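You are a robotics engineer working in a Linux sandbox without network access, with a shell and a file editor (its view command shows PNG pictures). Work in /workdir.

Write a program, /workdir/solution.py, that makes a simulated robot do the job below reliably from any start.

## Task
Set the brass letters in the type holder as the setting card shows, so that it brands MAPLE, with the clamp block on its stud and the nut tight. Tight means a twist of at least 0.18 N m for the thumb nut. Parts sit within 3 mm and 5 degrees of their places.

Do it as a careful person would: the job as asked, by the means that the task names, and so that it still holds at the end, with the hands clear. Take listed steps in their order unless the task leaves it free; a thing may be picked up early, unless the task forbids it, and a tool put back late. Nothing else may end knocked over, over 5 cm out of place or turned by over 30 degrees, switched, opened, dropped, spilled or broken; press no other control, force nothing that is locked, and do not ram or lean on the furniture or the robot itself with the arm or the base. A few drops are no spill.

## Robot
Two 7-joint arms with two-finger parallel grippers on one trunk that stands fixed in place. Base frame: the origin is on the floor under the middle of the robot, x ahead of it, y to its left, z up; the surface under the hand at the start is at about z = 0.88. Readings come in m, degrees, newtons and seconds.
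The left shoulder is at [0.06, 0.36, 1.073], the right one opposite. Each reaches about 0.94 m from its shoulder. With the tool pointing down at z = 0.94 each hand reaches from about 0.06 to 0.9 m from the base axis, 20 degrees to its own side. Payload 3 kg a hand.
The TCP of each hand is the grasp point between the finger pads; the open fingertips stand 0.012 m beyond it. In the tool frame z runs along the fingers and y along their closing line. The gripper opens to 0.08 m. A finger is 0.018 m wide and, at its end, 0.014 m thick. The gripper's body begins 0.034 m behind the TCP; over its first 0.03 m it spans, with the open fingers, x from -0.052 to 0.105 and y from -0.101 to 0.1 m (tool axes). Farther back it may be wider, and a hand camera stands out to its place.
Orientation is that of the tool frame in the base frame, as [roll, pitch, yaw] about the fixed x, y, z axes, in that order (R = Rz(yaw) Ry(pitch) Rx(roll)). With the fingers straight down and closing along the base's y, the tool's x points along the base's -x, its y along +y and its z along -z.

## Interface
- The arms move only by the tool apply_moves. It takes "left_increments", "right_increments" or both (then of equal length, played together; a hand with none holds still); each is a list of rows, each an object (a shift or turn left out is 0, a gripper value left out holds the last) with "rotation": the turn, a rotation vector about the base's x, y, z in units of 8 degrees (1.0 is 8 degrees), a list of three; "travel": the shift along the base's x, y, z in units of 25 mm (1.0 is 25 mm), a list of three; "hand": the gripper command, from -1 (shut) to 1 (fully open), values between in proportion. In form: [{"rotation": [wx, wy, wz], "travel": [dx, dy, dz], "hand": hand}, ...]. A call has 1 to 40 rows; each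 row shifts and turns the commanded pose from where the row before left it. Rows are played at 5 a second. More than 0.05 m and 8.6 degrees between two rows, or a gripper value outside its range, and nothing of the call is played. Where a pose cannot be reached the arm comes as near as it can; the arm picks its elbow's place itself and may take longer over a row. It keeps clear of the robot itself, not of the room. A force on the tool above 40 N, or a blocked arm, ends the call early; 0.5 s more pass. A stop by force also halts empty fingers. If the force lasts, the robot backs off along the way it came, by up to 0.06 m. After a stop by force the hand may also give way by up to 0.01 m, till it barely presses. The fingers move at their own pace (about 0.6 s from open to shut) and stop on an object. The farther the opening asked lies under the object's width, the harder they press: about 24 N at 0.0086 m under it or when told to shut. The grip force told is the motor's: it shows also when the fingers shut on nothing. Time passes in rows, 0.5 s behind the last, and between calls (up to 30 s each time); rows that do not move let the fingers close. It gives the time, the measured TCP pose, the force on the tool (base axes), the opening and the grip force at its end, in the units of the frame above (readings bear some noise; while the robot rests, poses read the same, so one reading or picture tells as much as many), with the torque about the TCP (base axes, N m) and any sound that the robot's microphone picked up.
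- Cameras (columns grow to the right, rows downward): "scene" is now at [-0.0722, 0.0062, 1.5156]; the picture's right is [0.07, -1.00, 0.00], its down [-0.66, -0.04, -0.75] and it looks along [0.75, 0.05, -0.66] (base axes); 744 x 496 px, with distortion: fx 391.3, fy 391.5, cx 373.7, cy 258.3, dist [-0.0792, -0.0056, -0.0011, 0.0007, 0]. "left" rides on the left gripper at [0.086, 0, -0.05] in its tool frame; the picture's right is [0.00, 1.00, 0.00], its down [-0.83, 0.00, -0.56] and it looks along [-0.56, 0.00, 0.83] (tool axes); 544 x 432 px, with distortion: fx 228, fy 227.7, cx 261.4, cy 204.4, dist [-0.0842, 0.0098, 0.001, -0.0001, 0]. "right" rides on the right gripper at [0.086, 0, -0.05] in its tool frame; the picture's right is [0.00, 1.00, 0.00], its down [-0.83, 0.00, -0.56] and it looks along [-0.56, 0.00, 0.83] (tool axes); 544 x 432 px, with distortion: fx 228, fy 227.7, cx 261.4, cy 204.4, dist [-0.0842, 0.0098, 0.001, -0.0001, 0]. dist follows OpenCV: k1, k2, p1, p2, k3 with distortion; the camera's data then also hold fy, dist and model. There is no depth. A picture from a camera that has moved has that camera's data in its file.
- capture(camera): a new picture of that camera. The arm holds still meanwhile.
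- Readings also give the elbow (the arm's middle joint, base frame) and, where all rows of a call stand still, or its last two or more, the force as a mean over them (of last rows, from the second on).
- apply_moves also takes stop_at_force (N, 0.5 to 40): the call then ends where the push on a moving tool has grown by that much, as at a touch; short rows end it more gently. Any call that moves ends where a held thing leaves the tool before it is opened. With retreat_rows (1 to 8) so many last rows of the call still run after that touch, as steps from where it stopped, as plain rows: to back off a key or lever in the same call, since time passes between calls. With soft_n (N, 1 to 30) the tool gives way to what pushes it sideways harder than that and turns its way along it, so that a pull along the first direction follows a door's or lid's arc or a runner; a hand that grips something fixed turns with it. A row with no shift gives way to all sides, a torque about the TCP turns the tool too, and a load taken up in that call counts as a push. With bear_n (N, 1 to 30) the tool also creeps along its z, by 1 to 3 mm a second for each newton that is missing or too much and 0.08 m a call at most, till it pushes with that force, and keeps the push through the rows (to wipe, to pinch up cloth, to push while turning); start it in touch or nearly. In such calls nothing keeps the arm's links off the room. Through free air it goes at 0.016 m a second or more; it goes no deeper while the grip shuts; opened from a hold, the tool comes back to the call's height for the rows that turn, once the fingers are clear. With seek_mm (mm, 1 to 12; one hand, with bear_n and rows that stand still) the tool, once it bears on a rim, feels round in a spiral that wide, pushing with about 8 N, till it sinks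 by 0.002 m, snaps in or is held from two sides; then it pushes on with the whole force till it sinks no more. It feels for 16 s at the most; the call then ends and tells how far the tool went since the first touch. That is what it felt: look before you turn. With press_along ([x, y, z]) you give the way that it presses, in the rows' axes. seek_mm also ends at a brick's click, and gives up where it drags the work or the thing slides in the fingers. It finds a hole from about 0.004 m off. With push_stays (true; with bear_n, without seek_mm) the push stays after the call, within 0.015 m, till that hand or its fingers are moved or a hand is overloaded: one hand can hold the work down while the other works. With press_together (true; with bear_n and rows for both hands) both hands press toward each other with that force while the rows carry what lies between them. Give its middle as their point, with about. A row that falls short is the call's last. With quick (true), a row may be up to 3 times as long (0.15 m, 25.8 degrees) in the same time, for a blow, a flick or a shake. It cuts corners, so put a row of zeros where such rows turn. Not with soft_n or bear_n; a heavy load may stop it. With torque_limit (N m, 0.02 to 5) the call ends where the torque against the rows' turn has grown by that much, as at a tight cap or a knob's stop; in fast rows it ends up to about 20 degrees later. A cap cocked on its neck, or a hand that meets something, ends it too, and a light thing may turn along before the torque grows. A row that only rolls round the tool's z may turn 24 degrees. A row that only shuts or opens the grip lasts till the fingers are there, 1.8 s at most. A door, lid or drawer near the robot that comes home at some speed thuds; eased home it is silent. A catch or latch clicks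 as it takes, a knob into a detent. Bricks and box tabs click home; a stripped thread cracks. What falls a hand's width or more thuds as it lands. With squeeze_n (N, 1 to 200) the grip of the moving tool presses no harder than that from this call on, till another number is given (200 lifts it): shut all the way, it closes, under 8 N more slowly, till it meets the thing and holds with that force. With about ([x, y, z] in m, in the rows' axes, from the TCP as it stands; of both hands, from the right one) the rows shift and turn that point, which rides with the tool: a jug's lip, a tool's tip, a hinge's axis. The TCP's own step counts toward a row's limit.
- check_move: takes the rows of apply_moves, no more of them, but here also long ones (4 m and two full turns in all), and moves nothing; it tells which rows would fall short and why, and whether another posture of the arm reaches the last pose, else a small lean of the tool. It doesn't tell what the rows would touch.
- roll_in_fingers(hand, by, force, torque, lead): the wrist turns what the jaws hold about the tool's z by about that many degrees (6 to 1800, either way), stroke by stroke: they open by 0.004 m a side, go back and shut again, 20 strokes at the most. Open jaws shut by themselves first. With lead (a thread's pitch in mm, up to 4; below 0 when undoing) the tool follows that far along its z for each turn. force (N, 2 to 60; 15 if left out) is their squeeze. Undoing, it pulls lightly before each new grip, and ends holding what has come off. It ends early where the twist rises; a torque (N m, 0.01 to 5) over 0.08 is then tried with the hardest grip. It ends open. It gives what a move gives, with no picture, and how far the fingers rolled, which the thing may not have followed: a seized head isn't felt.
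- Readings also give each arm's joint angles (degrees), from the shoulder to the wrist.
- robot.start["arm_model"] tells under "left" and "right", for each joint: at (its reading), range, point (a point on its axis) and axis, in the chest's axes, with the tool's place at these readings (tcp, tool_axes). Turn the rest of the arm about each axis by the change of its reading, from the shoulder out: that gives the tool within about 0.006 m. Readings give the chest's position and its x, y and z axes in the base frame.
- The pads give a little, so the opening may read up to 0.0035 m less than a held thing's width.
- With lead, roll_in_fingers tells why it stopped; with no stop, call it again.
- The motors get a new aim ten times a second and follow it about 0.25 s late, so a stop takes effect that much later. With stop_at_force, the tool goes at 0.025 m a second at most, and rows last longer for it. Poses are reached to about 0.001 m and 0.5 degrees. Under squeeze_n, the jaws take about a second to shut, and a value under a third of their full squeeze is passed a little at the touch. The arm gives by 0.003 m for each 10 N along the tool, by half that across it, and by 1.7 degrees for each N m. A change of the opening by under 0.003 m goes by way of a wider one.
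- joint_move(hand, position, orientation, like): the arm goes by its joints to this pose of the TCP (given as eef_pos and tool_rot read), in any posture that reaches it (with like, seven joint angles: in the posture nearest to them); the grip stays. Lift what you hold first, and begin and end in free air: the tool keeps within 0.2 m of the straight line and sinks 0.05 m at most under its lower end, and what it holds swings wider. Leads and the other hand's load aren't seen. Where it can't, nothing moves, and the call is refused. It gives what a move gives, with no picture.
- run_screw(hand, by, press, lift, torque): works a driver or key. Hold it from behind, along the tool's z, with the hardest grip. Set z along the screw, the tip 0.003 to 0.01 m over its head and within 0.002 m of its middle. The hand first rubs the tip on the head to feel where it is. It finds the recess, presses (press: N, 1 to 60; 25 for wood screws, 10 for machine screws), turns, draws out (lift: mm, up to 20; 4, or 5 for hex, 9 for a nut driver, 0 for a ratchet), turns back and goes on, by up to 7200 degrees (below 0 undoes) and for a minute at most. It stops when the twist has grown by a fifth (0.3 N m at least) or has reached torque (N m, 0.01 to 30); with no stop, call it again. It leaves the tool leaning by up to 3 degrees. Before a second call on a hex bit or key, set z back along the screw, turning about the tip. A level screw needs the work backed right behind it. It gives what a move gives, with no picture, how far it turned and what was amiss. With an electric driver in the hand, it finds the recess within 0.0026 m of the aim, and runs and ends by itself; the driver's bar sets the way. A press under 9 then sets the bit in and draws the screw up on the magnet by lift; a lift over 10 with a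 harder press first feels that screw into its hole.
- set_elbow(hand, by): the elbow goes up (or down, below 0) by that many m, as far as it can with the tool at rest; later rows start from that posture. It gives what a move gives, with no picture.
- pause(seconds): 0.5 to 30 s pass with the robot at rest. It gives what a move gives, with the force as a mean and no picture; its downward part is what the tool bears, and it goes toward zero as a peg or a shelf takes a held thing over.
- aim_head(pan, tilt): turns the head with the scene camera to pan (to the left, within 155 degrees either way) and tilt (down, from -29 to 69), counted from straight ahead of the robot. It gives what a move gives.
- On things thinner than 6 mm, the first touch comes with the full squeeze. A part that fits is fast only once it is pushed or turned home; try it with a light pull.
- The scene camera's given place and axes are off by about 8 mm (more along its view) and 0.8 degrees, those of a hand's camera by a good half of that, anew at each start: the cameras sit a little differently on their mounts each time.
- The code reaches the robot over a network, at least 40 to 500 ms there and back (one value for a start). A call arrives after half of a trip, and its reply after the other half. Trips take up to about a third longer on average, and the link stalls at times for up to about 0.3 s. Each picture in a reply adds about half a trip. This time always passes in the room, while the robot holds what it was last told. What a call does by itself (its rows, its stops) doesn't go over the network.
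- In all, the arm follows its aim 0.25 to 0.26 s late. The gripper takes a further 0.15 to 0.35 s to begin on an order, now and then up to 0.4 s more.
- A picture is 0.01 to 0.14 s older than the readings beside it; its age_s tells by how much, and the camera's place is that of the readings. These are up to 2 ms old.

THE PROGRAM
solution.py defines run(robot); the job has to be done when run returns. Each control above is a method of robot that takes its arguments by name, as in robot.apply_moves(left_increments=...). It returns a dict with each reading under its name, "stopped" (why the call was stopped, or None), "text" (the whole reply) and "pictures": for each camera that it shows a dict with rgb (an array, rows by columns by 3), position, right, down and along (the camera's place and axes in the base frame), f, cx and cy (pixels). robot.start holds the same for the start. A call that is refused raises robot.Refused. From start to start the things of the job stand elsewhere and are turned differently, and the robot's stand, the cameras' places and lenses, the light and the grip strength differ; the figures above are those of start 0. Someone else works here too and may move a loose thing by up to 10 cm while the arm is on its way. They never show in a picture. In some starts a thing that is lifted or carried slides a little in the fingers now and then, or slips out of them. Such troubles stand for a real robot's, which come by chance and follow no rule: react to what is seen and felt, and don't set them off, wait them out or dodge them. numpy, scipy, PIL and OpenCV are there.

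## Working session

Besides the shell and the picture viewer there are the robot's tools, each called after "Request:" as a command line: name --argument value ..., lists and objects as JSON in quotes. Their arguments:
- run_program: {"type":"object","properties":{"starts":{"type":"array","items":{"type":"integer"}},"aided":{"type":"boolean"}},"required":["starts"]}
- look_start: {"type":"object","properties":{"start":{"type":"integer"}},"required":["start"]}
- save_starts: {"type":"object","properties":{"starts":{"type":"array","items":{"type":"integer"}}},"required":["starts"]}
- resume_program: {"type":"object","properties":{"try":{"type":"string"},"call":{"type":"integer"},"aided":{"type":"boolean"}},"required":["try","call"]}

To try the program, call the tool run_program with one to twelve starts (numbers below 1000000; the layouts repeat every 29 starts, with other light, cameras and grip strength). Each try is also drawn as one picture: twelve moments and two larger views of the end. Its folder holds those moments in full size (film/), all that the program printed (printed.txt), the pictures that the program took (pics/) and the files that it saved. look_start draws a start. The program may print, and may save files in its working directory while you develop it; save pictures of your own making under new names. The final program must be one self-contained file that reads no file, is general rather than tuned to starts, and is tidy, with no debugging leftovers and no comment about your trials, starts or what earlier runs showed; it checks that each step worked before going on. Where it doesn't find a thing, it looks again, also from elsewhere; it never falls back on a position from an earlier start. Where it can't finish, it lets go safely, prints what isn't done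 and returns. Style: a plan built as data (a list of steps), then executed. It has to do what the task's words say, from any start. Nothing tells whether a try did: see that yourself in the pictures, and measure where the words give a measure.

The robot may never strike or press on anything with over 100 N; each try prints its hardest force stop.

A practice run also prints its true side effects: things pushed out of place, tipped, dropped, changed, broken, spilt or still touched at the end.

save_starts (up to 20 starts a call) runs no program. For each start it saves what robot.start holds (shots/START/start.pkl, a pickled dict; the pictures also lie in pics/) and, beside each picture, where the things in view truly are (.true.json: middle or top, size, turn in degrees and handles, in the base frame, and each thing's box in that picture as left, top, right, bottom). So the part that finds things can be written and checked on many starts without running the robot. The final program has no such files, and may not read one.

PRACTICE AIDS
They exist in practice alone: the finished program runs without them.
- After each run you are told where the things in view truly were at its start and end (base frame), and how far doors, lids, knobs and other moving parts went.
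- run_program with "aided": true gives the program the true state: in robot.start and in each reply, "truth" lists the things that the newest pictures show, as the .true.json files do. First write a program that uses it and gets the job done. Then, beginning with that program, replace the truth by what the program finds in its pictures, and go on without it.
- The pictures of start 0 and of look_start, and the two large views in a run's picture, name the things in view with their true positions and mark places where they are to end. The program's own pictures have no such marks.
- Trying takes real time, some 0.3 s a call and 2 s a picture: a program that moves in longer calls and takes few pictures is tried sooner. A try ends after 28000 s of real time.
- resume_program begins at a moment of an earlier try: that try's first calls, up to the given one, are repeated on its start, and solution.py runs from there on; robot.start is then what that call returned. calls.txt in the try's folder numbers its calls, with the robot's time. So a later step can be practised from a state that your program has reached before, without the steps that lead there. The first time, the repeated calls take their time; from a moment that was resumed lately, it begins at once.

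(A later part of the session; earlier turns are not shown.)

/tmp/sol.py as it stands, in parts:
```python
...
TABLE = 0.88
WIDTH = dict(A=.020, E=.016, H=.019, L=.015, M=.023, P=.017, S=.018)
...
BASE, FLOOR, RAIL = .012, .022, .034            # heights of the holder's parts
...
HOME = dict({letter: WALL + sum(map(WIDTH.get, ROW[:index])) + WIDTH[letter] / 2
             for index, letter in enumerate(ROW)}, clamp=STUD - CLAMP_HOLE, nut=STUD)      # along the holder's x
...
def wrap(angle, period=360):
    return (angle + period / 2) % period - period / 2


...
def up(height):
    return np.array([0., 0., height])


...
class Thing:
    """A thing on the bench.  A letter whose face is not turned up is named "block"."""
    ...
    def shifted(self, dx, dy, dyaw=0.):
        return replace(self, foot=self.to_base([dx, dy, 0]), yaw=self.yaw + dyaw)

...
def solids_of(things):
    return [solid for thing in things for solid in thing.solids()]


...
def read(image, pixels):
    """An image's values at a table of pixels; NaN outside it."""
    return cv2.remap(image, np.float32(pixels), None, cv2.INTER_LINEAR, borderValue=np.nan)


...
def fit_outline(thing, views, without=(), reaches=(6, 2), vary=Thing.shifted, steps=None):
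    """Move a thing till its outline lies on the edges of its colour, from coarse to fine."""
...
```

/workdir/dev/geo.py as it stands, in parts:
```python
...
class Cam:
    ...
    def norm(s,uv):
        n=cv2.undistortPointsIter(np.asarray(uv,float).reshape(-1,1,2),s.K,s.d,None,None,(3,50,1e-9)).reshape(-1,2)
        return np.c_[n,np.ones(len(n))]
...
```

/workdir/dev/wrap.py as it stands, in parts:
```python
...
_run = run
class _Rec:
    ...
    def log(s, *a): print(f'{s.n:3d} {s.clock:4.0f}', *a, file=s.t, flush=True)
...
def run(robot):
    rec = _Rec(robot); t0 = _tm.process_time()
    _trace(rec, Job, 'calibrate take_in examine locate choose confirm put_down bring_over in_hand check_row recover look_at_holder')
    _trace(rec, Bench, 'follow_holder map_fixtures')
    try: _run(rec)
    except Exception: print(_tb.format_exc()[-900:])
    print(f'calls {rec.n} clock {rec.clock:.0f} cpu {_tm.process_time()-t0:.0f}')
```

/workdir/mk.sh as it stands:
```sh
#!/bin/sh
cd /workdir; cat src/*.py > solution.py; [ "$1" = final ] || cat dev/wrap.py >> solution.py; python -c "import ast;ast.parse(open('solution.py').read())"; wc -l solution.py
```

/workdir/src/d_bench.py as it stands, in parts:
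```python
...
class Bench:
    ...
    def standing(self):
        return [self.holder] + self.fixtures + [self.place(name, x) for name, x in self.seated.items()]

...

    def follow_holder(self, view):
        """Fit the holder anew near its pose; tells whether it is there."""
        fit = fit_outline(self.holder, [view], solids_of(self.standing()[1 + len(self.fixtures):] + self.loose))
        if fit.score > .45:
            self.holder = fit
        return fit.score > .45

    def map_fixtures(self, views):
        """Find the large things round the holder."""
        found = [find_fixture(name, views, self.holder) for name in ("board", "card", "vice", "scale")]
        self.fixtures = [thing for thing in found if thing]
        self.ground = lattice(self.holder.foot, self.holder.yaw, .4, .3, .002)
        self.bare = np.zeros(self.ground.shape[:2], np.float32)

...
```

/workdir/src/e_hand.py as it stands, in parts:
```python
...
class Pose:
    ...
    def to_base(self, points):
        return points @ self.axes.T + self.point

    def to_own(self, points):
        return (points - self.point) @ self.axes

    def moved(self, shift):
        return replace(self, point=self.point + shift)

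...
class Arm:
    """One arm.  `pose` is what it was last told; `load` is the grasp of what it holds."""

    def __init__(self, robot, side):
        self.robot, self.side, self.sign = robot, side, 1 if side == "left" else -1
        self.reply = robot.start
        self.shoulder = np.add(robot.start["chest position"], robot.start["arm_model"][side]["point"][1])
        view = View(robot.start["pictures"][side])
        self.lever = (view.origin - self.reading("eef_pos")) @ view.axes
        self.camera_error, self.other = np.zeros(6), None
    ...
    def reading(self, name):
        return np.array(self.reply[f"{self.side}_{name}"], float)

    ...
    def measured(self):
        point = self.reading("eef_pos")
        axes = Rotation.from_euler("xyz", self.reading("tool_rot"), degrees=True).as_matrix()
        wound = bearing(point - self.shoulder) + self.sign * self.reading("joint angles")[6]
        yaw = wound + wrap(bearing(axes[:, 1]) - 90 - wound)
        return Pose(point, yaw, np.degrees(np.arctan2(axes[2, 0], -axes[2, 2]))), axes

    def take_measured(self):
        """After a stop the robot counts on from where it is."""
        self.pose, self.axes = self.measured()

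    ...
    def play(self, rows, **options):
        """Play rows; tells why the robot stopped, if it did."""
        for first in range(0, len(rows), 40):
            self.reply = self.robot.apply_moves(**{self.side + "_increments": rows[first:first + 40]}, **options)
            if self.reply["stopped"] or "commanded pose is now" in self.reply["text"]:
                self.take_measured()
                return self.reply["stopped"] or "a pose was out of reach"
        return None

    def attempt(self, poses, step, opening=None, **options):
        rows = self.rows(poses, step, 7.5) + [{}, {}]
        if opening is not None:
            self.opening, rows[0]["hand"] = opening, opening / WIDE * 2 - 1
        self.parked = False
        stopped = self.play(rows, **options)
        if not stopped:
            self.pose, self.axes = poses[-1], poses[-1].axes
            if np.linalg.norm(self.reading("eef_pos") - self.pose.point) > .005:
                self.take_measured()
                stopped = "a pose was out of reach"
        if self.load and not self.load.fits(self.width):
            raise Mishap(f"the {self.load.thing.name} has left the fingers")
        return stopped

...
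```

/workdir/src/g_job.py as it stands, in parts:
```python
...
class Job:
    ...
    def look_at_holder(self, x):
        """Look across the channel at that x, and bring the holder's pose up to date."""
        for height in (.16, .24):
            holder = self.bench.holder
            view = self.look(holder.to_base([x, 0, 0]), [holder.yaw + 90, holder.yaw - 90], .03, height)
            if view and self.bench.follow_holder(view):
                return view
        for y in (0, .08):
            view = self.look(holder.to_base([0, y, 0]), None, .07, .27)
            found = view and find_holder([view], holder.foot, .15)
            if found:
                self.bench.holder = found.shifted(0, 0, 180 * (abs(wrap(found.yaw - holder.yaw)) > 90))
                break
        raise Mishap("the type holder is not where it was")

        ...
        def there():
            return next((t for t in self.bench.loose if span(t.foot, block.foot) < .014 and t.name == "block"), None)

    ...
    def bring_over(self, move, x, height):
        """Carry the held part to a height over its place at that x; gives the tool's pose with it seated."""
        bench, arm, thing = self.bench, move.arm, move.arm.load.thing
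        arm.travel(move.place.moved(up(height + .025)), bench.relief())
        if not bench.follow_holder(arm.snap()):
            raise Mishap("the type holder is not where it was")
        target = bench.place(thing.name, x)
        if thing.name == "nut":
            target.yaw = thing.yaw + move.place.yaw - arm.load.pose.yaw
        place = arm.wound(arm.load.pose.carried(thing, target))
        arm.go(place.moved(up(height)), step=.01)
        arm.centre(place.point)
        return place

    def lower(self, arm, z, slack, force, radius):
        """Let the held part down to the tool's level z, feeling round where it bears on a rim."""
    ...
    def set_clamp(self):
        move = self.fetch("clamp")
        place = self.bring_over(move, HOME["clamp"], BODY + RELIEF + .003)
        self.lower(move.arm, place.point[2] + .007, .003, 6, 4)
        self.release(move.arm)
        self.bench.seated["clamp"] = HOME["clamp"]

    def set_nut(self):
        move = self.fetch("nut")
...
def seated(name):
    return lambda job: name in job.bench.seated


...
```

```bash
cd /workdir && grep "follow_holder holder\|check_row \[\|map_fix\|calibrate \[" runs/011_start6/trace.txt | cut -c1-330; awk '/> bring_over.*clamp/{c++} c>=1' runs/011_start6/trace.txt | grep -v "check \|> take_in\|> follow" | cut -c1-250
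```

```text
 15   31 < calibrate [-0.0001, 0.002, -0.0061, -0.0056, -0.0026, -0.0059]
 28   59 < calibrate [0.001, 0.0045, -0.0016, -0.0014, -0.0048, 0.0034]
 28   59 > map_fixtures [view, view, view, view, view, view, view, view]
 28   59 < map_fixtures [holder[0.5552, -0.03, 0.88] -90.0 s0.68/0.17, board[0.6711, -0.0662, 0.88] 270.2 s0.54/0.24, card[0.6487, 0.2279, 0.88] 269.3 s0.91/0.40, vice[0.5457, -0.3537, 0.88] 270.2 s0.43/0.46, scale[0.8947, -0.1539, 0.88] 267.5 s0.34/0.79]
 51  131 < follow_holder holder[0.5546, -0.0312, 0.88] -90.2 s0.84/0.14
 64  156 < follow_holder holder[0.5552, -0.0298, 0.88] -90.1 s0.67/0.19
 64  156 < check_row [E0.3]
 78  196 < follow_holder holder[0.5549, -0.0321, 0.88] -89.9 s0.78/0.28
 90  220 < follow_holder holder[0.5556, -0.0298, 0.88] -90.0 s0.70/0.19
 90  220 < check_row [E0.4, L1.8]
103  250 < follow_holder holder[0.5552, -0.0315, 0.88] -89.8 s0.82/0.25
116  277 < follow_holder holder[0.5556, -0.0299, 0.88] -90.0 s0.73/0.18
116  277 < check_row [E0.1, L0.4, P0.3]
128  311 < follow_holder holder[0.5545, -0.0287, 0.88] -90.1 s0.82/0.17
141  336 < follow_holder holder[0.5551, -0.0297, 0.88] -90.0 s0.69/0.17
141  336 < check_row [E0.8, L0.7, P0.5, A0.7]
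154  362 < follow_holder holder[0.5544, -0.0294, 0.88] -90.0 s0.85/0.20
166  386 < follow_holder holder[0.5552, -0.0292, 0.88] -90.0 s0.69/0.17
166  386 < check_row [E1.3, L1.2, P1.0, A1.1, M1.0]
177  410 < follow_holder holder[0.5547, -0.0282, 0.88] -90.0 s0.84/0.27
199  469 < follow_holder holder[0.5559, -0.033, 0.88] -90.2 s0.61/0.17
174  403 > bring_over <right clamp[0.5285, -0.1649, 0.88] 157.5 s0.81/0.13 P[0.522, -0.1622, 0.898] -22 0 o0.034 -> P[0.5552, -0.0802, 0.92] 90 0 c1.9 seat> 0.0440 0.0300
175  405     apply r 5  [0.5193, -0.1623, 0.9565] [179.9, 0.3, 157.4] F [-1.0, 0.5, -0.9] M 0.0 w 0.0217 32.0  
176  410     apply r 19  [0.5551, -0.0793, 0.9742] [180.0, 0.2, -89.6] F [0.0, -0.5, -0.6] M -0.02 w 0.0217 31.8  
177  410    capture right
177  410 < follow_holder holder[0.5547, -0.0282, 0.88] -90.0 s0.84/0.27
178  413     apply r 5  [0.5551, -0.0789, 0.9479] [180.0, 0.1, -89.6] F [0.0, -0.1, -1.4] M -0.03 w 0.0217 32.5  
179  414     apply r 3  [0.5541, -0.0785, 0.9473] [180.0, 0.2, -89.6] F [-0.1, -0.5, -0.8] M 0.0 w 0.0217 32.5  
180  416     apply r 3  [0.5551, -0.0788, 0.9476] [180.0, 0.1, -89.6] F [0.6, -0.1, 0.2] M 0.02 w 0.0217 32.1  
181  417     apply r 3  [0.554, -0.0787, 0.9473] [180.0, 0.2, -89.6] F [0.3, 0.6, -1.0] M -0.02 w 0.0217 31.9  
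181  417 < bring_over P[0.5547, -0.0791, 0.919] 90 0
182  419     apply r 14 {'stop_at_force': 4} [0.5544, -0.0789, 0.9442] [180.0, 0.2, -89.6] F [-0.5, -0.3, 0.3] M 0.0 w 0.0217 31.7 stopped in row 4 (right hand): the force on the tool changed by as much as was asked; the  
183  431     apply r 3 {'bear_n': 6, 'seek_mm': 4} [0.5552, -0.0855, 0.9394] [-180.0, 1.0, -88.9] F [-0.7, -3.6, 0.0] M -0.02 w 0.0217 31.7 stopped in row 3 (right hand): it sank and bears again, or is held from two sides; the com  the right tool wen
184  432     apply r 9 {'stop_at_force': 4} [0.555, -0.0854, 0.9366] [180.0, 1.1, -88.9] F [-0.5, -3.0, -1.2] M 0.03 w 0.0217 32.3 stopped in row 4 (right hand): the force on the tool changed by as much as was asked; the  
185  439     apply r 3 {'bear_n': 6, 'seek_mm': 4} [0.5542, -0.0858, 0.9266] [180.0, 1.3, -89.9] F [0.7, 0.4, 0.2] M -0.01 w 0.0217 31.7 stopped in row 3 (right hand): it sank and bears again, or is held from two sides; the com  the right tool went s
186  441     apply r 3 {'stop_at_force': 4} [0.5542, -0.0858, 0.9266] [180.0, 1.3, -89.9] F [0.2, 0.3, -0.7] M 0.02 w 0.0217 32.0  
187  443     apply r 3 {'squeeze_n': 40} [0.5541, -0.0858, 0.9266] [180.0, 1.3, -89.9] F [0.0, -0.5, -0.5] M 0.01 w 0.0342 0.0  
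188  445     apply r 6  [0.5541, -0.0868, 0.9567] [180.0, 1.3, -89.9] F [0.0, 0.3, 0.0] M 0.0 w 0.0342 0.0  
188  445 > locate nut
188  445 < locate nut[0.5955, -0.2013, 0.88] 9.5 s0.83/0.21
188  445 > choose nut[0.5955, -0.2013, 0.88] 9.5 s0.83/0.21 nut[0.5547, -0.0817, 0.914] -90.0 s0.00/1.00 2.5000
189  445 < choose <right nut[0.5955, -0.2013, 0.88] 9.5 s0.83/0.21 P[0.5955, -0.2013, 0.895] -80 0 o0.038 -> P[0.5547, -0.0817, 0.929] -45 0 c0.7 seat>
190  452     apply r 26  [0.5943, -0.2004, 0.9399] [180.0, 0.1, 99.6] F [-0.6, -0.4, -0.4] M -0.03 w 0.0376 0.0  
191  452    capture right
191  452 > confirm nut[0.5955, -0.2013, 0.88] 9.5 s0.83/0.21 view
191  452 < take_in [H[0.67, 0.0312, 0.888] 88.7 s0.94/0.31, S[0.6701, -0.1133, 0.888] 91.9 s0.83/0.18, nut[0.5961, -0.2011, 0.88] -7.3 s0.89/0.17]
191  452 < confirm nut[0.5961, -0.2011, 0.88] 9.5 s0.89/0.17
192  456     apply r 4  [0.5951, -0.2008, 0.9094] [180.0, 0.1, 99.6] F [0.6, -0.2, -0.4] M 0.01 w 0.0376 0.1  
193  457     apply r 3  [0.596, -0.201, 0.9094] [180.0, 0.1, 99.6] F [0.0, 0.1, -0.7] M -0.02 w 0.0376 0.2  
194  460     apply r 7 {'stop_at_force': 4} [0.5971, -0.2002, 0.895] [180.0, 0.1, 99.6] F [0.4, -0.4, -0.1] M 0.01 w 0.0376 0.1  
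195  462     apply r 3 {'squeeze_n': 40} [0.5971, -0.2002, 0.895] [180.0, 0.1, 99.6] F [0.0, 0.1, -0.4] M 0.01 w 0.0249 32.0  
196  464     apply r 5  [0.5965, -0.2004, 0.9158] [180.0, 0.1, 99.6] F [0.2, -0.7, -0.7] M 0.03 w 0.0249 31.8  
196  464 > bring_over <right nut[0.5955, -0.2013, 0.88] 9.5 s0.83/0.21 P[0.5955, -0.2013, 0.895] -80 0 o0.038 -> P[0.5547, -0.0817, 0.929] -45 0 c0.7 seat> 0.0535 0.0170
197  466     apply r 5  [0.5965, -0.201, 0.9517] [180.0, 0.1, 99.6] F [0.4, -0.2, -0.4] M 0.01 w 0.0249 31.8  
198  469     apply r 10  [0.5559, -0.0804, 0.9708] [180.0, -0.1, 134.6] F [-0.2, 0.1, -0.7] M 0.01 w 0.0249 32.0  
199  469    capture right
199  469 < follow_holder holder[0.5559, -0.033, 0.88] -90.2 s0.61/0.17
200  471     apply r 5  [0.5562, -0.0848, 0.945] [180.0, -0.1, 134.6] F [0.2, 0.2, -0.2] M -0.02 w 0.0249 32.0  
201  473     apply r 3  [0.5551, -0.0857, 0.945] [180.0, -0.1, 134.6] F [0.0, 0.4, -0.5] M 0.02 w 0.0249 32.0  
201  473 < bring_over P[0.5553, -0.086, 0.929] -45 0
202  475     apply r 9 {'stop_at_force': 4} [0.5553, -0.0854, 0.9411] [180.0, -0.1, 134.6] F [-0.5, 1.4, 0.0] M -0.02 w 0.0249 31.4 stopped in row 4 (right hand): the force on the tool changed by as much as was asked; the  
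203  479     apply r 3 {'bear_n': 5, 'seek_mm': 3} [0.5535, -0.0863, 0.9349] [-179.9, 0.0, 135.1] F [0.3, -1.1, 1.7] M 0.01 w 0.0247 31.9 stopped in row 3 (right hand): it sank and bears again, or is held from two sides; the com  the right tool went 
204  480     apply r 3 {'stop_at_force': 4} [0.5535, -0.0863, 0.9349] [-179.9, 0.0, 135.1] F [-0.1, -0.6, 0.0] M 0.02 w 0.0247 31.7 stopped in row 2 (right hand): the force on the tool changed by as much as was asked; the  
205  509     roll_ r 0 {'by': 360, 'force': 40, 'torque': 0.27, 'lead': 0.8} [0.5543, -0.0872, 0.934] [179.9, 0.0, 134.7] F [0.3, -0.2, 0.4] M -0.04 w 0.0389 0.1   fingers rolled: 360.0
206  511     apply r 6  [0.5547, -0.0868, 0.964] [179.9, 0.0, 134.7] F [0.2, 0.2, 0.4] M 0.03 w 0.0389 0.0  
207  515     apply r 13  [0.5538, -0.0866, 0.9364] [-180.0, -0.1, -151.1] F [-0.2, 0.9, -0.1] M -0.01 w 0.0389 0.0  
208  516     apply r 3  [0.5563, -0.0867, 0.9365] [-180.0, 0.0, -151.1] F [-0.2, -0.5, 0.0] M 0.02 w 0.0389 0.0  
209  518     apply r 3  [0.5563, -0.0859, 0.9374] [-180.0, 0.0, -151.1] F [0.3, -1.2, -0.8] M 0.0 w 0.0385 0.0  
210  519     apply r 3  [0.5561, -0.0867, 0.9376] [-180.0, 0.0, -151.1] F [-1.0, -0.2, -0.6] M -0.01 w 0.0386 0.0  
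211  573     roll_ r 0 {'by': 720, 'force': 40, 'torque': 0.27, 'lead': 0.8} [0.5539, -0.0878, 0.9352] [-179.8, -0.5, -151.0] F [-0.2, -0.4, -0.3] M 0.0 w 0.0391 0.1   fingers rolled: 720.0
212  574     apply r 3  [0.5546, -0.0874, 0.935] [-179.9, 0.0, -151.3] F [-0.1, 0.0, 0.2] M 0.0 w 0.0391 0.2  
213  576     apply r 3  [0.5557, -0.0865, 0.9361] [-179.9, 0.0, -151.3] F [0.6, 0.5, 0.1] M -0.02 w 0.0391 0.0  
214  630     roll_ r 0 {'by': 720, 'force': 40, 'torque': 0.27, 'lead': 0.8} [0.5542, -0.0875, 0.9345] [-179.2, -0.3, -151.6] F [0.2, 0.3, 0.2] M 0.02 w 0.04 0.0   fingers rolled: 720.0
215  632     apply r 3  [0.5555, -0.0867, 0.9343] [180.0, 0.2, -151.0] F [-0.4, -0.7, -0.6] M 0.0 w 0.0398 0.1  
216  670     roll_ r 0 {'by': 720, 'force': 40, 'torque': 0.27, 'lead': 0.8} [0.5546, -0.0877, 0.9333] [-179.8, -0.3, -121.6] F [0.1, 0.2, 0.4] M 0.01 w 0.0399 0.0 the twist at the wrist rose to the torque asked for  fingers rolled: 365.0
217  672     apply r 7  [0.5534, -0.0888, 0.973] [-179.8, -0.3, -121.6] F [0.3, 0.0, 0.2] M 0.01 w 0.0399 0.0  
218  678     apply r 25  [0.301, -0.5815, 1.1695] [-179.9, 0.1, 179.9] F [-0.3, 0.7, -0.7] M 0.02 w 0.0399 0.1  
```

```bash
cd /workdir && grep -B7 -A3 "> recover" runs/011_start6/trace.txt | cut -c1-250; echo ======; awk '/> locate nut/{c++} c>=1' runs/011_start0/trace.txt | grep -v "check \|> take_in\|> follow\|> choose\|locate" | cut -c1-200 | head -50
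```

```text
 28   59 < take_in [M[0.567, 0.1307, 0.88] 163.7 s0.95/0.28, H[0.67, 0.0312, 0.888] 88.7 s0.94/0.31, A[0.7135, -0.1563, 0.88] -22.0 s0.89/0.40, nut[0.5954, -0.2016, 0.88] -0.3 s0.83/0.31, S[0.6696, -0.1133, 0.888] 92.4 s0.91/0.32, E[0.6217, -0.1045, 
 28   59 > locate E
 28   59 < locate E[0.6217, -0.1045, 0.88] -34.5 s0.80/0.24
 28   59 > choose E[0.6217, -0.1045, 0.88] -34.5 s0.80/0.24 E[0.5552, 0.0345, 0.902] -90.0 s0.00/1.00 2.5000
 29   59    check right every row is in reach
 29   59 < choose <right E[0.6217, -0.1045, 0.88] -34.5 s0.80/0.24 P[0.6234, -0.1057, 0.906] 145 0 o0.034 -> P[0.5552, 0.0325, 0.928] 90 0 c0.3 seat>
 30   93     apply r 8  [0.6213, -0.1011, 0.9477] [-180.0, 0.2, -34.7] F [0.5, 0.2, -0.8] M 0.02 w 0.0344 0.0  
 30   93 > recover
 31   95     apply r 3 {'squeeze_n': 40} [0.6212, -0.1011, 0.9478] [-180.0, 0.2, -34.7] F [-0.4, 0.4, 0.2] M -0.01 w 0.0422 0.1  
 32   97     apply r 6  [0.6224, -0.1044, 0.9801] [-180.0, 0.2, -34.7] F [0.0, 0.0, 0.3] M -0.02 w 0.0422 0.0  
 32   97 > locate E
--
 34   99     apply r 4  [0.6246, -0.1098, 0.953] [-179.8, -0.1, -34.2] F [0.2, 0.1, 0.1] M -0.01 w 0.0343 0.1  
 35   99    capture right
 35   99 > confirm E[0.6217, -0.1045, 0.88] -34.5 s0.80/0.24 view
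 35   99 > take_in view
 35   99 < take_in [M[0.567, 0.1307, 0.88] 163.7 s0.95/0.28, H[0.67, 0.0312, 0.888] 88.7 s0.94/0.31, A[0.7135, -0.1563, 0.88] -22.0 s0.89/0.40, P[0.4839, -0.1058, 0.88] 151.0 s0.95/0.20, clamp[0.5281, -0.1641, 0.88] 157.3 s0.65/0.25, L[0.6746, -0.051
 35   99 < confirm E[0.622, -0.1049, 0.88] -37.0 s0.92/0.18
 36  104     apply r 3  [0.6255, -0.1101, 0.9255] [-179.7, -0.2, -37.0] F [-0.5, 0.1, -0.1] M 0.03 w 0.0343 0.2  
 36  104 > recover
 37  106     apply r 3 {'squeeze_n': 40} [0.6254, -0.1101, 0.9256] [-179.7, -0.2, -37.0] F [-0.6, 1.7, 0.0] M 0.04 w 0.0424 0.0  
 38  108     apply r 6  [0.6249, -0.1103, 0.9572] [179.6, 0.0, -37.0] F [0.1, -0.4, 0.3] M 0.0 w 0.0424 0.0  
 38  108 > locate E
======
321  711 < choose <left nut[0.5698, -0.1032, 0.88] 1.9 s0.81/0.22 P[0.5712, -0.1024, 0.9013] 32 28 o0.038 -> P[0.594, 0.1572, 0.9013] 60 28 c6.9 shift>
322  717     apply l 20  [0.5722, -0.1023, 0.9466] [179.8, -28.0, -148.0] F [0.7, -0.3, -0.7] M 0.0 w 0.0378 0.1  
323  717    capture left
323  717 > confirm nut[0.5698, -0.1032, 0.88] 1.9 s0.81/0.22 view
323  717 < take_in [nut[0.5698, -0.1032, 0.88] 1.9 s0.81/0.22, H[0.7192, 0.0807, 0.888] 88.7 s0.93/0.17, S[0.7192, -0.0632, 0.888] -88.4 s0.91/0.13]
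323  717 ! confirm the nut is not where it was
323  717 > recover
324  719     apply l 3 {'squeeze_n': 40} [0.5722, -0.1023, 0.9467] [179.9, -28.0, -148.0] F [0.4, 0.2, -0.4] M -0.04 w 0.0459 0.1  
325  721     apply l 6  [0.5718, -0.1025, 0.9773] [179.9, -28.0, -148.0] F [-0.3, 0.0, 0.1] M -0.04 w 0.0459 0.1  
327  722     apply l 3  [0.5728, -0.1026, 0.9882] [179.9, -28.0, -148.0] F [-0.5, -0.3, -0.2] M 0.02 w 0.0459 0.0  
328  726     apply l 15  [0.6158, -0.145, 1.0435] [-179.8, 15.0, 138.0] F [-0.2, 0.5, -0.5] M 0.01 w 0.0459 0.0  
329  726    capture left
329  726 < take_in [H[0.7192, 0.0807, 0.888] 88.7 s0.93/0.17, S[0.7192, -0.0632, 0.888] -88.4 s0.91/0.13, nut[0.5685, -0.102, 0.892] -3.1 s0.54/0.17]
330  726 < choose <left nut[0.5685, -0.102, 0.892] -3.1 s0.54/0.17 P[0.5685, -0.102, 0.907] 27 0 o0.038 -> P[0.6044, -0.0716, 0.929] 30 0 c0.0 seat>
331  730     apply l 14  [0.5702, -0.1021, 0.9527] [-179.8, 0.0, -152.8] F [0.5, 0.7, -0.3] M -0.01 w 0.0376 0.0  
332  730    capture left
332  730 > confirm nut[0.5685, -0.102, 0.892] -3.1 s0.54/0.17 view
332  730 < take_in [H[0.7192, 0.0807, 0.888] 88.7 s0.93/0.17, S[0.7192, -0.0632, 0.888] -88.4 s0.91/0.13, nut[0.5685, -0.102, 0.892] -3.1 s0.54/0.17]
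332  730 ! confirm the nut is not where it was
332  730 > recover
333  735     apply l 3 {'squeeze_n': 40} [0.5701, -0.102, 0.9528] [-179.8, 0.0, -152.8] F [-0.5, 0.2, 0.7] M -0.02 w 0.0457 0.1  
334  737     apply l 6  [0.5679, -0.1008, 0.982] [-179.8, 0.0, -152.8] F [-0.1, 0.4, 0.5] M 0.02 w 0.0457 0.1  
335  737 < choose <left nut[0.5607, -0.1079, 0.892] -3.1 s0.51/0.16 P[0.5607, -0.1079, 0.907] -3 0 o0.038 -> P[0.6044, -0.0716, 0.929] -0 0 c0.0 seat>
336  739     apply l 7  [0.5617, -0.1086, 0.951] [180.0, -0.1, 177.3] F [-0.2, 0.6, -0.3] M 0.01 w 0.0374 0.1  
337  739    capture left
337  739 > confirm nut[0.5607, -0.1079, 0.892] -3.1 s0.51/0.16 view
337  739 < take_in [H[0.7192, 0.0807, 0.888] 88.7 s0.93/0.17, S[0.7192, -0.0632, 0.888] -88.4 s0.91/0.13, nut[0.5607, -0.1079, 0.892] -3.1 s0.51/0.16]
337  739 < confirm nut[0.5584, -0.1037, 0.892] -3.1 s0.74/0.17
338  744     apply l 4  [0.559, -0.1044, 0.9218] [180.0, -0.1, 177.3] F [-0.5, 0.5, -0.2] M 0.02 w 0.0374 0.1  
339  745     apply l 3  [0.5588, -0.1026, 0.9218] [-179.9, -0.1, 177.3] F [0.2, 0.5, -0.1] M -0.03 w 0.0374 0.1  
340  746     apply l 3  [0.5576, -0.1038, 0.9206] [180.0, -0.1, 177.3] F [-0.1, -0.8, -0.9] M 0.0 w 0.0374 0.0  
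341  748     apply l 3  [0.5589, -0.1046, 0.9216] [180.0, -0.1, 177.3] F [-0.1, -0.2, 0.1] M -0.02 w 0.0374 0.1  
342  750     apply l 8 {'stop_at_force': 4} [0.5596, -0.1037, 0.9071] [180.0, -0.1, 177.3] F [-0.5, -0.3, 0.2] M -0.02 w 0.0374 0.0  
343  751     apply l 3 {'squeeze_n': 40} [0.5596, -0.1037, 0.9071] [180.0, -0.1, 177.3] F [0.3, -0.5, 0.9] M 0.04 w 0.0 19.1  
343  751 > recover
344  753     apply l 3 {'squeeze_n': 40} [0.5596, -0.1037, 0.9071] [180.0, -0.1, 177.3] F [-0.5, 0.3, 1.0] M 0.01 w 0.03 0.0  
345  755     apply l 6  [0.558, -0.1044, 0.937] [180.0, -0.1, 177.3] F [0.2, 0.2, -0.6] M 0.03 w 0.03 0.1  
347  757     apply l 6  [0.5574, -0.1043, 0.9864] [-179.9, -0.1, 177.3] F [-0.4, 0.7, -0.2] M -0.01 w 0.03 0.1  
348  759     apply l 9  [0.6066, -0.1494, 1.0435] [-179.9, 14.9, 137.4] F [0.5, -0.1, 0.8] M -0.03 w 0.03 0.0  
349  759    capture left
349  759 < take_in [H[0.7192, 0.0807, 0.888] 88.7 s0.93/0.17, S[0.7192, -0.0632, 0.888] -88.4 s0.91/0.13]
351  762     apply l 8  [0.7098, -0.051, 1.0436] [179.9, 15.1, 147.8] F [0.1, -0.6, -1.0] M 0.02 w 0.03 0.1  
352  762    capture left
352  762 < take_in [H[0.7192, 0.0807, 0.888] 88.7 s0.93/0.17, S[0.7192, -0.0632, 0.888] -88.4 s0.91/0.13]
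353  770     apply l 30  [0.3029, 0.5815, 1.1724] [180.0, -0.1, -179.7] F [-0.6, 0.2, 0.3] M 0.0 w 0.03 0.1  
355  775     apply r 25  [0.7043, -0.1735, 1.0222] [-179.8, 0.2, -163.9] F [-0.8, -0.3, 0.0] M -0.02 w 0.0336 0.0  
356  775    capture right
356  775 < take_in [H[0.7192, 0.0807, 0.888] 88.7 s0.93/0.17, S[0.7192, -0.0632, 0.888] -88.4 s0.91/0.13]
357  783     apply r 25  [0.3014, -0.5775, 1.1722] [180.0, 0.2, 179.9] F [-0.7, 0.2, 1.1] M 0.0 w 0.0336 0.0  
359  789     apply l 26  [0.705, 0.1363, 1.0192] [179.8, 0.1, 160.9] F [0.8, 0.0, 0.3] M -0.04 w 0.03 0.0  
```

View /workdir/runs/011_start6/film.png

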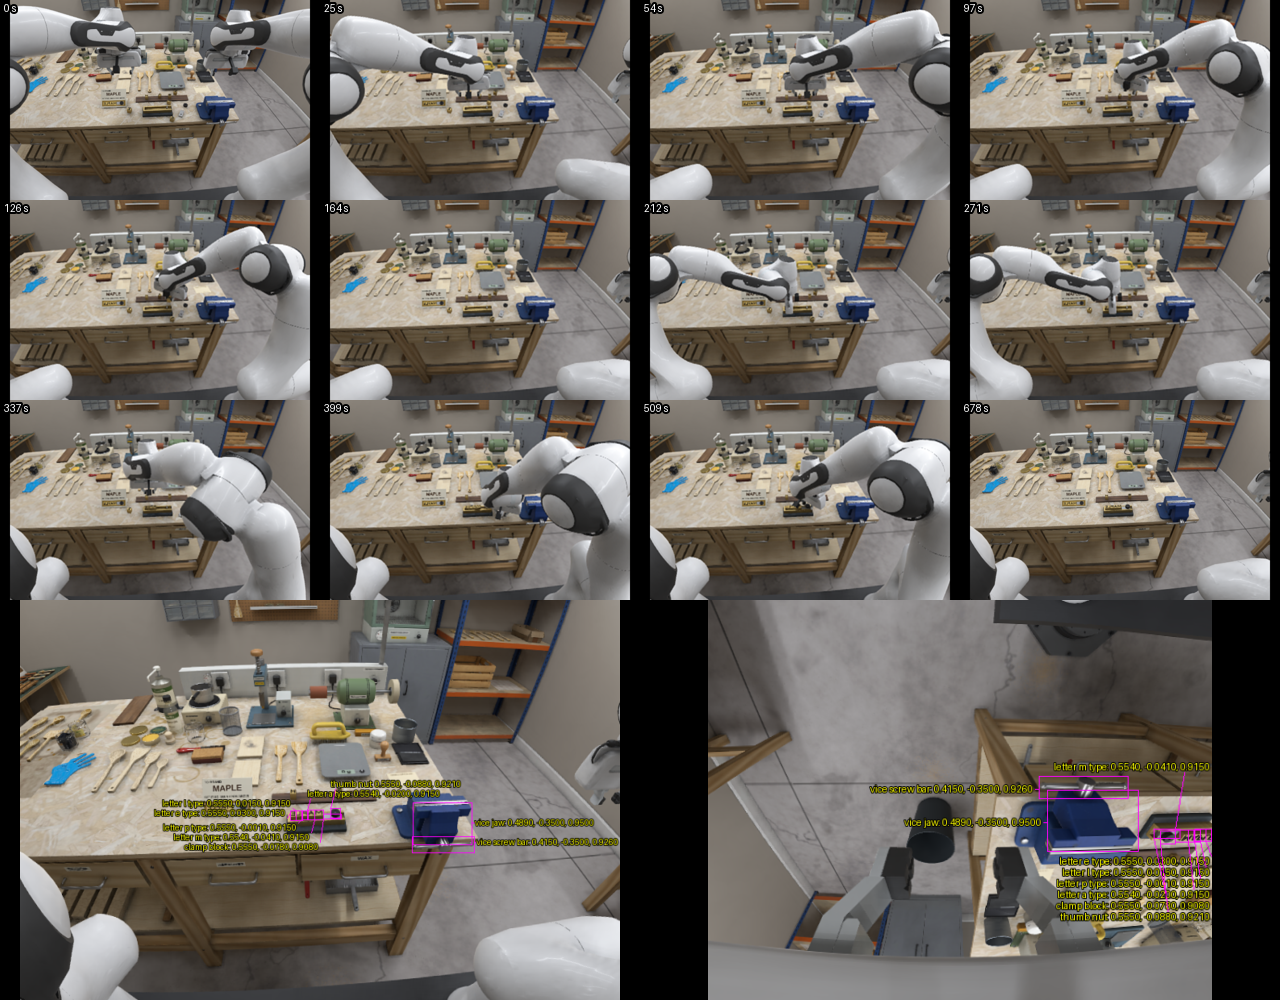

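```bash
cd /workdir && cat > dev/rec.py <<'E'
import pickle
def load(run):
    f=open(f'/workdir/runs/{run}/rec.pkl','rb'); out=[('start',{},pickle.load(f))]
    while True:
        try: out.append(pickle.load(f))
        except (EOFError,pickle.UnpicklingError): return out
E
python - <<'E'
import sys; sys.path.insert(0,'dev')
import rec,numpy as np
R=rec.load('011_start6')
for i in range(16,50):
    n,k,r=R[i]
    if n=='apply_moves' and 'right_increments' in k: print(i,r['clock'],len(k['right_increments']),np.round(sum(np.array(x.get('travel',[0,0,0])) for x in k['right_increments'])*25,1),r['right_eef_pos'],r['right_joint angles'],r['right_elbow'])
print(R[30][2]['text'][-600:])
E
```

```text
18 46.0 22 [307.6 451.7 -70. ] [0.606, -0.1269, 1.1004] [7.0, 7.1, 16.9, 105.6, -2.2, 67.7, 24.7] [0.1746, -0.3203, 1.3773]
21 49.8 9 [ -16.6   27.6 -100. ] [0.5904, -0.0971, 1.0004] [12.0, 12.0, 15.1, 114.3, -4.1, 54.1, 68.6] [0.1948, -0.3096, 1.3637]
24 53.6 9 [-53.5  32.3  30. ] [0.5364, -0.0673, 1.0306] [11.9, 4.5, 20.0, 119.5, -1.9, 56.1, 33.1] [0.1538, -0.3116, 1.3821]
27 59.3 18 [ -4.   47.7 -30. ] [0.5334, -0.0189, 0.9994] [9.0, 11.7, 27.9, 116.0, -6.7, 53.9, -70.1] [0.1862, -0.3015, 1.3701]
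30 93.0 8 [ 89.9 -85.1 -49. ] [0.6213, -0.1011, 0.9477] [-0.1, 22.1, 26.7, 110.4, -12.4, 50.4, -112.5] [0.2483, -0.3222, 1.3409]
31 94.9 3 [0 0 0] [0.6212, -0.1011, 0.9478] [-0.1, 22.1, 26.7, 110.4, -12.4, 50.4, -112.5] [0.2483, -0.3222, 1.3409]
32 97.0 6 [ 0.  0. 30.] [0.6224, -0.1044, 0.9801] [-1.0, 19.3, 27.4, 109.2, -10.5, 54.1, -113.9] [0.2348, -0.3253, 1.3463]
34 99.3 4 [  2.1  -4.6 -26.7] [0.6246, -0.1098, 0.953] [-0.9, 21.4, 26.6, 110.7, -12.2, 50.4, -113.8] [0.2447, -0.3256, 1.3407]
36 104.0 3 [  0.2  -0.4 -28. ] [0.6255, -0.1101, 0.9255] [0.1, 23.9, 25.3, 111.4, -13.7, 47.2, -110.2] [0.2547, -0.3218, 1.3334]
37 106.0 3 [0 0 0] [0.6254, -0.1101, 0.9256] [0.1, 23.8, 25.4, 111.5, -13.7, 47.2, -110.2] [0.2547, -0.3218, 1.3334]
38 108.1 6 [ 0.  0. 30.] [0.6249, -0.1103, 0.9572] [-0.4, 21.2, 26.2, 109.9, -12.0, 51.8, -111.2] [0.2428, -0.3267, 1.3413]
40 110.4 4 [-1.9  4.  -4.5] [0.6236, -0.1047, 0.9525] [0.1, 21.8, 26.2, 109.9, -12.4, 51.4, -110.5] [0.2426, -0.3232, 1.3379]
42 114.6 3 [  0.    0.1 -28. ] [0.6237, -0.1056, 0.9232] [0.6, 24.4, 25.4, 110.8, -14.1, 48.1, -109.9] [0.2582, -0.3246, 1.3309]
43 116.2 3 [-0.1 -0.3  0. ] [0.6237, -0.1056, 0.9233] [0.6, 24.4, 25.4, 110.8, -14.1, 48.1, -109.9] [0.2582, -0.3246, 1.3309]
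44 117.7 3 [-0.1 -0.3  0. ] [0.6227, -0.1063, 0.9244] [0.4, 24.1, 25.5, 111.1, -14.0, 48.1, -110.0] [0.2578, -0.3208, 1.331]
45 119.2 3 [0.7 0.2 0. ] [0.6238, -0.1066, 0.9242] [0.5, 24.3, 25.5, 110.9, -14.0, 48.2, -110.1] [0.2565, -0.3234, 1.3288]
46 121.8 8 [  0.   0. -17.] [0.6238, -0.1064, 0.9075] [0.9, 25.9, 24.9, 111.2, -15.1, 46.3, -109.4] [0.2622, -0.3232, 1.3224]
47 123.7 3 [0 0 0] [0.6237, -0.1063, 0.9075] [0.9, 25.9, 24.9, 111.2, -15.1, 46.3, -109.4] [0.2622, -0.3232, 1.3224]
48 125.7 5 [ 0.  0. 20.] [0.6228, -0.1057, 0.9272] [0.4, 23.9, 25.6, 110.9, -13.9, 48.4, -110.1] [0.2563, -0.323, 1.3322]
49 127.5 4 [ 0.   0.  25.5] [0.625, -0.1066, 0.9519] [-0.2, 21.9, 26.3, 109.8, -12.6, 51.4, -111.1] [0.2477, -0.3239, 1.339]
, -7.6, 80.8, -35.0]
left_elbow: [-0.0888, 0.3019, 1.3573]
right_eef_pos: [0.6213, -0.1011, 0.9477]
right_tool_rot: [-180.0, 0.2, -34.7]
right_contact_force: [0.5, 0.2, -0.8]
right_mean force: [0.12, -0.32, -0.01]
right_moment: [0.01, -0.01, 0.02]
right_gripper_width: 0.0344
right_grasp_force: 0.0
right_joint angles: [-0.1, 22.1, 26.7, 110.4, -12.4, 50.4, -112.5]
right_elbow: [0.2483, -0.3222, 1.3409]
right joints allow a turn about the tool's z of: [240.0, -120.0]
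chest position: [0.0002, -0.0, 1.073]
chest axes: [[1.0, 0.0, 0.0], [0.0, 1.0, 0.0], [0.0, 0.0, 1.0]]
head pan, tilt: [-3.9, 42.6]
```

```bash
cd /workdir && head -12 runs/005_start18/printed.txt | cut -c1-300; grep -n "recover" runs/011_start0/trace.txt | tail -4; grep -B3 "> recover" runs/011_start0/trace.txt | tail -20 | cut -c1-220; python - <<'E'
import sys; sys.path.insert(0,'dev')
import rec,numpy as np,collections,re
C=collections.Counter()
for run in('011_start6','011_start0'):
    R=rec.load(run)
    cmd={h:np.array(R[0][2][h+'_eef_pos']) for h in('left','right')}; E=[]
    for i,(n,k,r) in enumerate(R[1:],1):
        if n in('capture',) or isinstance(r,str): continue
        for l in r['text'].split('\n'):
            if not l.startswith(('left_','right_','chest','head','clock')): C[re.sub(r'[-\d.]+','#',l)[:200]]+=1
        if n=='check_move': continue
        h=k.get('hand') or ('left' if 'left_increments' in k else 'right')
        if n=='apply_moves': cmd[h]=cmd[h]+sum(np.array(x.get('travel',[0,0,0])) for x in k[h+'_increments'])*.025
        e=np.array(r[h+'_eef_pos'])-cmd[h]
        if r['stopped'] or n!='apply_moves' or 'seek_mm' in k: cmd[h]=np.array(r[h+'_eef_pos'])
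        else: E.append(np.linalg.norm(e)*1000)
    print(np.round(np.percentile(E,[50,75,90,95,99,100]),1))
for k,v in C.most_common(): print(v,k)
E
```

```text
right [0.559 0.376 1.1  ] err [ -32.4 -131.3   13.4] None
right [0.446 0.404 1.054] err [ 32.3 -66.9  19.3] None
right [0.434 0.435 1.   ] err [ 43.3 -96.6  71. ] None
right [0.505 0.364 1.   ] err [-28.  -25.3  69.6] None
right [0.477 0.338 1.15 ] err [  0.   -1.2 -77.8] None
660:385  854 > recover
723:425  969 > recover
780:457 1052 > recover
798:468 1080 > recover
--
385  854 > take_in view
385  854 < take_in [H[0.7192, 0.0807, 0.888] 88.7 s0.93/0.17, S[0.7192, -0.0632, 0.888] -88.4 s0.91/0.13, nut[0.5683, -0.1014, 0.892] 3.3 s0.55/0.18]
385  854 ! confirm the nut is not where it was
385  854 > recover
--
424  962    check right every row is in reach
425  969     apply r 21  [0.7332, -0.3099, 1.0187] [179.9, -0.1, -176.6] F [-0.2, 0.3, 0.0] M 0.03 w 0.0336 0.0  
425  969 ! locate the right arm stopped: a pose was out of reach
425  969 > recover
--
457 1052 > take_in view
457 1052 < take_in [H[0.7192, 0.0807, 0.888] 88.7 s0.93/0.17, S[0.7192, -0.0632, 0.888] -88.4 s0.91/0.13]
457 1052 ! confirm the nut is not where it was
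457 1052 > recover
--
467 1075    check right every row is in reach
468 1080     apply r 25  [0.7005, -0.1783, 1.0173] [-179.6, 0.2, -163.8] F [-0.9, 0.4, -0.6] M 0.0 w 0.0415 0.1  
468 1080 ! locate the right arm stopped: a pose was out of reach
468 1080 > recover
[1.7 2.3 3.3 3.7 5.3 6. ]
[1.7 2.6 3.7 4.3 5.3 6.3]
259 left joints allow a turn about the tool's z of: [#, #]
227 right joints allow a turn about the tool's z of: [#, #]
92 every row is in reach
26 stopped in row # (left hand): the force on the tool changed by as much as was asked; the commanded pose now lies on the row's line, as far along as the tool got
20 stopped in row # (right hand): the force on the tool changed by as much as was asked; the commanded pose now lies on the row's line, as far along as the tool got
10 the left tool went since the first touch: [#, #, #]
4 the right tool went since the first touch: [#, #, #]
4 stopped in row # (right hand): it sank and bears again, or is held from two sides; the commanded pose is now the measured one
4 fingers rolled: #
4 strokes: #
2 stopped in row # (left hand): it sank and bears again, or is held from two sides; the commanded pose is now the measured one
1 stopped: the twist at the wrist rose to the torque asked for
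```

```bash
cd /workdir && python - <<'E'
import sys; sys.path.insert(0,'dev')
import rec,numpy as np,collections,re
for run in('011_start6','011_start0'):
    R=rec.load(run)
    cmd={h:np.array(R[0][2][h+'_eef_pos']) for h in('left','right')}; E=[]; B={'left':[],'right':[]}
    for i,(n,k,r) in enumerate(R[1:],1):
        if n in('capture','check_move') or isinstance(r,str): continue
        h=k.get('hand') or ('left' if 'left_increments' in k else 'right'); p=np.array(r[h+'_eef_pos'])
        if n!='apply_moves' or 'seek_mm' in k: cmd[h]=p; continue
        d=sum(np.array(x.get('travel',[0,0,0])) for x in k[h+'_increments'])*.025
        if r['stopped']: cmd[h]=cmd[h]+d*((p-cmd[h])@d)/(d@d)
        else:
            cmd[h]=cmd[h]+d; E.append(np.linalg.norm(p-cmd[h])*1000); B[h].append((p-cmd[h])*1000)
            if E[-1]>3.5: print(i,h,np.round(B[h][-1],1),np.round(d*1000),len(k[h+'_increments']))
    print(np.round(np.percentile(E,[50,75,90,95,99,100]),1))
    for h in B: print(h,[np.round(np.mean(B[h][j:j+25],0),1).tolist() for j in range(0,len(B[h]),25)])
E
```

```text
21 right [-0.6  3.5  0.4] [ -17.   28. -100.] 9
30 right [-2.1  4.6 -3.3] [ 90. -85. -49.] 8
31 right [-2.2  4.6 -3.2] [0. 0. 0.] 3
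69 left [0.9 4.  1.8] [  0.   1. -28.] 3
70 left [0.4 3.5 1.6] [-1. -3.  0.] 3
143 right [-3.1  0.7  2.3] [-44. 119. -39.] 8
153 right [-3.5  0.8  0.8] [ -13. -166.    3.] 18
168 right [-0.8 -1.1  3.3] [ -88. -163.  -47.] 10
[1.7 2.3 3.2 3.5 5.3 6. ]
left [[0.4, 1.5, 0.0], [-0.6, 0.8, 0.4]]
right [[-0.5, 1.2, -0.2], [-0.2, 0.7, -0.9], [-1.1, 0.5, 1.1], [-0.5, 0.4, -0.1], [-0.1, -0.9, -0.3]]
18 right [2.7 0.2 2.3] [347. 493. -70.] 24
21 right [4.5 1.  0.1] [ -18.   27. -100.] 9
27 right [1.9 3.2 1.4] [ -5.  48. -30.] 18
30 right [1.  2.6 3.2] [191.  -0. -49.] 10
32 right [2.6 2.7 1.2] [ -0.  -1. -28.] 3
40 right [2.2 1.9 2.6] [-154.   64.   18.] 12
63 right [ 3.5 -2.1 -1.9] [-153.  242.    5.] 28
65 right [ 4.1 -0.  -1.3] [  1.  -1. -26.] 5
66 right [ 4.4 -0.1 -1.3] [-2.  0.  0.] 3
67 right [ 4.  -0.3 -0.6] [-1.  0.  0.] 3
69 right [ 4.  -0.4  0.4] [0. 0. 0.] 3
72 right [4.2 0.1 1.3] [0. 0. 0.] 3
73 right [3.9 0.1 1.5] [ 0.  0. 30.] 6
75 right [ 3.6 -0.5 -0.2] [-56.  17.  32.] 15
78 right [4.3 0.  0.5] [ 84.  54. -39.] 15
80 right [3.9 0.5 0.6] [ -0.  -1. -28.] 3
81 right [3.7 1.  0.7] [ 0. -0.  0.] 3
82 right [3.5 1.4 0.7] [ 0. -0.  0.] 3
83 right [4.1 0.4 0.5] [ 0. -0.  0.] 3
84 right [3.6 0.2 0.1] [  0.   0. -17.] 8
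85 right [3.6 0.2 0.2] [0. 0. 0.] 3
86 right [3.6 0.3 0.3] [ 0.  0. 20.] 5
87 right [ 3.9 -1.4  1.2] [ 0.  0. 39.] 5
88 right [4.8 2.  2.1] [-30. -83.   4.] 8
93 right [3.6 0.4 0.6] [-0. -1.  0.] 3
99 right [ 3.9 -0.2  1.4] [ 0.  0. 30.] 6
111 right [3.  0.2 2. ] [0. 0. 0.] 3
112 right [ 3.9 -0.2  2.5] [ 0.  0. 20.] 5
113 right [ 2.4 -0.3  2.8] [ 0.  0. 40.] 5
152 left [-3.9  2.2 -1. ] [  1.  -0. -28.] 3
153 left [-3.1  1.7 -0.7] [ 1. -1.  0.] 3
351 left [ 3.7  0.1 -0.4] [101.  98.   0.] 8
353 left [2.9 1.5 2.4] [-406.  631.  126.] 30
357 right [1.6 2.5 2.7] [-403. -406.  150.] 25
395 left [ 0.4  3.8 -1. ] [-406.  631.  126.] 30
397 right [1.6 3.2 0.9] [ 403.  406. -150.] 25
415 left [-2.8  2.2 -1.1] [-198. -182.  -24.] 12
419 right [-1.3  2.9 -2.3] [ 322.  408. -150.] 23
422 right [-0.7  3.7  0.9] [ -3. 367.  24.] 16
425 right [-0.6  5.2 -0.8] [ 115. -510.  -24.] 21
426 right [-0.6  5.2 -0.8] [0. 0. 0.] 3
429 right [-3.4  3.4  0.6] [-119.  232.  -29.] 12
432 right [-1.7  2.9 -1.5] [94. 90. 24.] 8
435 right [-1.5  6.1  0.6] [  -5. -186.  -24.] 10
439 left [-0.3  3.8 -0.5] [ 404. -445. -150.] 26
441 left [-1.4  3.2  2.8] [-404.  445.  150.] 26
443 right [-2.6  2.7 -2.3] [ 459.  622. -126.] 30
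448 right [-2.5  3.7  0.1] [-513. -406.  126.] 27
450 left [-2.1  4.   0.3] [ 514. -446. -126.] 27
459 left [-3.4  2.6  0.4] [ 0.  0. 30.] 6
466 left [-1.1  4.1  0.5] [-406.  631.  126.] 30
468 right [-2.9  1.1 -3.5] [ 403.  406. -150.] 25
469 right [-3.   1.  -3.4] [0. 0. 0.] 3
470 right [-3.1  2.5 -0.4] [ 0.  0. 30.] 6
471 right [-3.6  2.8 -1.8] [-400. -402.  123.] 24
[2.1 3.3 4.1 4.5 5.3 6.3]
left [[-1.1, 0.4, -0.7], [-0.3, 0.6, -0.0], [-0.1, 0.4, 0.1], [-0.3, 1.2, 0.6], [0.2, 0.6, 0.4], [1.0, 0.1, 0.1], [-0.3, 1.4, 0.3], [-1.4, 3.0, 1.2]]
right [[1.9, 1.3, 0.7], [3.6, -0.1, 0.2], [2.2, 0.1, 1.4], [-1.3, 2.5, -0.3]]
```

```bash
cd /workdir && python - <<'E'
p='src/e_hand.py'; s=open(p).read()
old=s[s.index("        if not stopped:\n            self.pose, self.axes"):s.index("        if self.load and not self.load.fits")]
new='''        if not stopped:
            self.pose, self.axes = poses[-1], poses[-1].axes
            error = self.reading("eef_pos") - self.pose.point
            if np.linalg.norm(error) > .012:
                stopped = "a pose was out of reach"
            else:
                self.pose = self.pose.moved(error / 2)      # about half of such an error stays from move to move
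'''
s=s.replace(old,new)
s=s.replace('''            if self.reply["stopped"] or "commanded pose is now" in self.reply["text"]:
                self.take_measured()
                return self.reply["stopped"] or "a pose was out of reach"
''','''            if self.reply["stopped"]:
                self.take_measured()
                return self.reply["stopped"]
''')
s=s.replace('''        """One arm.  `pose` is what it was last told;''','''        """One arm.  `pose` is where its next move counts from;''').replace("`pose` is what it was last told","`pose` is where its next move counts from")
open(p,'w').write(s)
p='src/d_bench.py'; s=open(p).read()
old=s[s.index("    def follow_holder"):s.index("    def map_fixtures")]
new='''    def follow_holder(self, view, ends):
        """Fit the holder anew, lengthwise too if the view shows its ends; tells whether it is there."""
        fit = fit_outline(self.holder, [view], solids_of(self.standing()[1 + len(self.fixtures):] + self.loose),
                          vary=lambda holder, dx, dy, dyaw: holder.shifted(dx * ends, dy, dyaw))
        if fit.score > .45:
            self.holder = fit
        return fit.score > .45

'''
s=s.replace(old,new)
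open(p,'w').write(s)
p='src/g_job.py'; s=open(p).read()
s=s.replace("self.bench.follow_holder(view)","self.bench.follow_holder(view, ends=True)").replace("bench.follow_holder(arm.snap())","bench.follow_holder(arm.snap(), ends=False)")
s=s.replace('''        self.bench.seated["clamp"] = HOME["clamp"]
''','''        self.bench.seated["clamp"] = HOME["clamp"]
        self.look_at_holder(.02)
''')
open(p,'w').write(s)
p='dev/wrap.py'; s=open(p).read()
s=s.replace('''    try: _run(rec)''','''    _snap = Arm.snap
    def snap(arm, *a, **k):
        v = _snap(arm, *a, **k)
        if arm.load and rec.truth:
            pose, _ = arm.measured(); pose.yaw = arm.measured()[0].yaw; t = arm.load.thing
            exp = pose.to_base(arm.load.pose.to_own(t.to_base(up(t.size[2] / 2 + .001 * (t.name in WIDTH)))))
            tt = min(rec.truth.values(), key=lambda q: np.linalg.norm(np.array(q['centre']) - exp))
            d = pose.to_own(np.array(tt['centre'])) - pose.to_own(exp)
            rec.log('HELD', t.name, np.round(d * 1000, 1), 'tilt', tt.get('tilt'))
            if np.linalg.norm(d) > .002 or tt.get('tilt', 0) > 3: print('held', rec.n, t.name, np.round(d * 1000, 1), 'tilt', tt.get('tilt'))
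        return v
    Arm.snap = snap
    try: _run(rec)''')
s=s.replace('''    print(f'calls''','''    if rec.truth:
        h = rec.truth['type holder']; H = Thing('holder', np.array([*h['centre'][:2], TABLE]), h['yaw']); out = []
        for n in HOME:
            t = rec.truth.get({'clamp': 'clamp block', 'nut': 'thumb nut'}.get(n, f'letter {n.lower()} type'))
            if t: out.append(f"{n}{np.round((H.to_own([*t['centre'][:2], t['foot_top_z'][0]]) - [HOME[n], 0, RAIL if n == 'nut' else FLOOR]) * 1000).astype(int).tolist()}".replace(' ', ''))
        print('last seen', *out)
    print(f'calls''')
open(p,'w').write(s)
E
./mk.sh
```

```text
1657 solution.py
```

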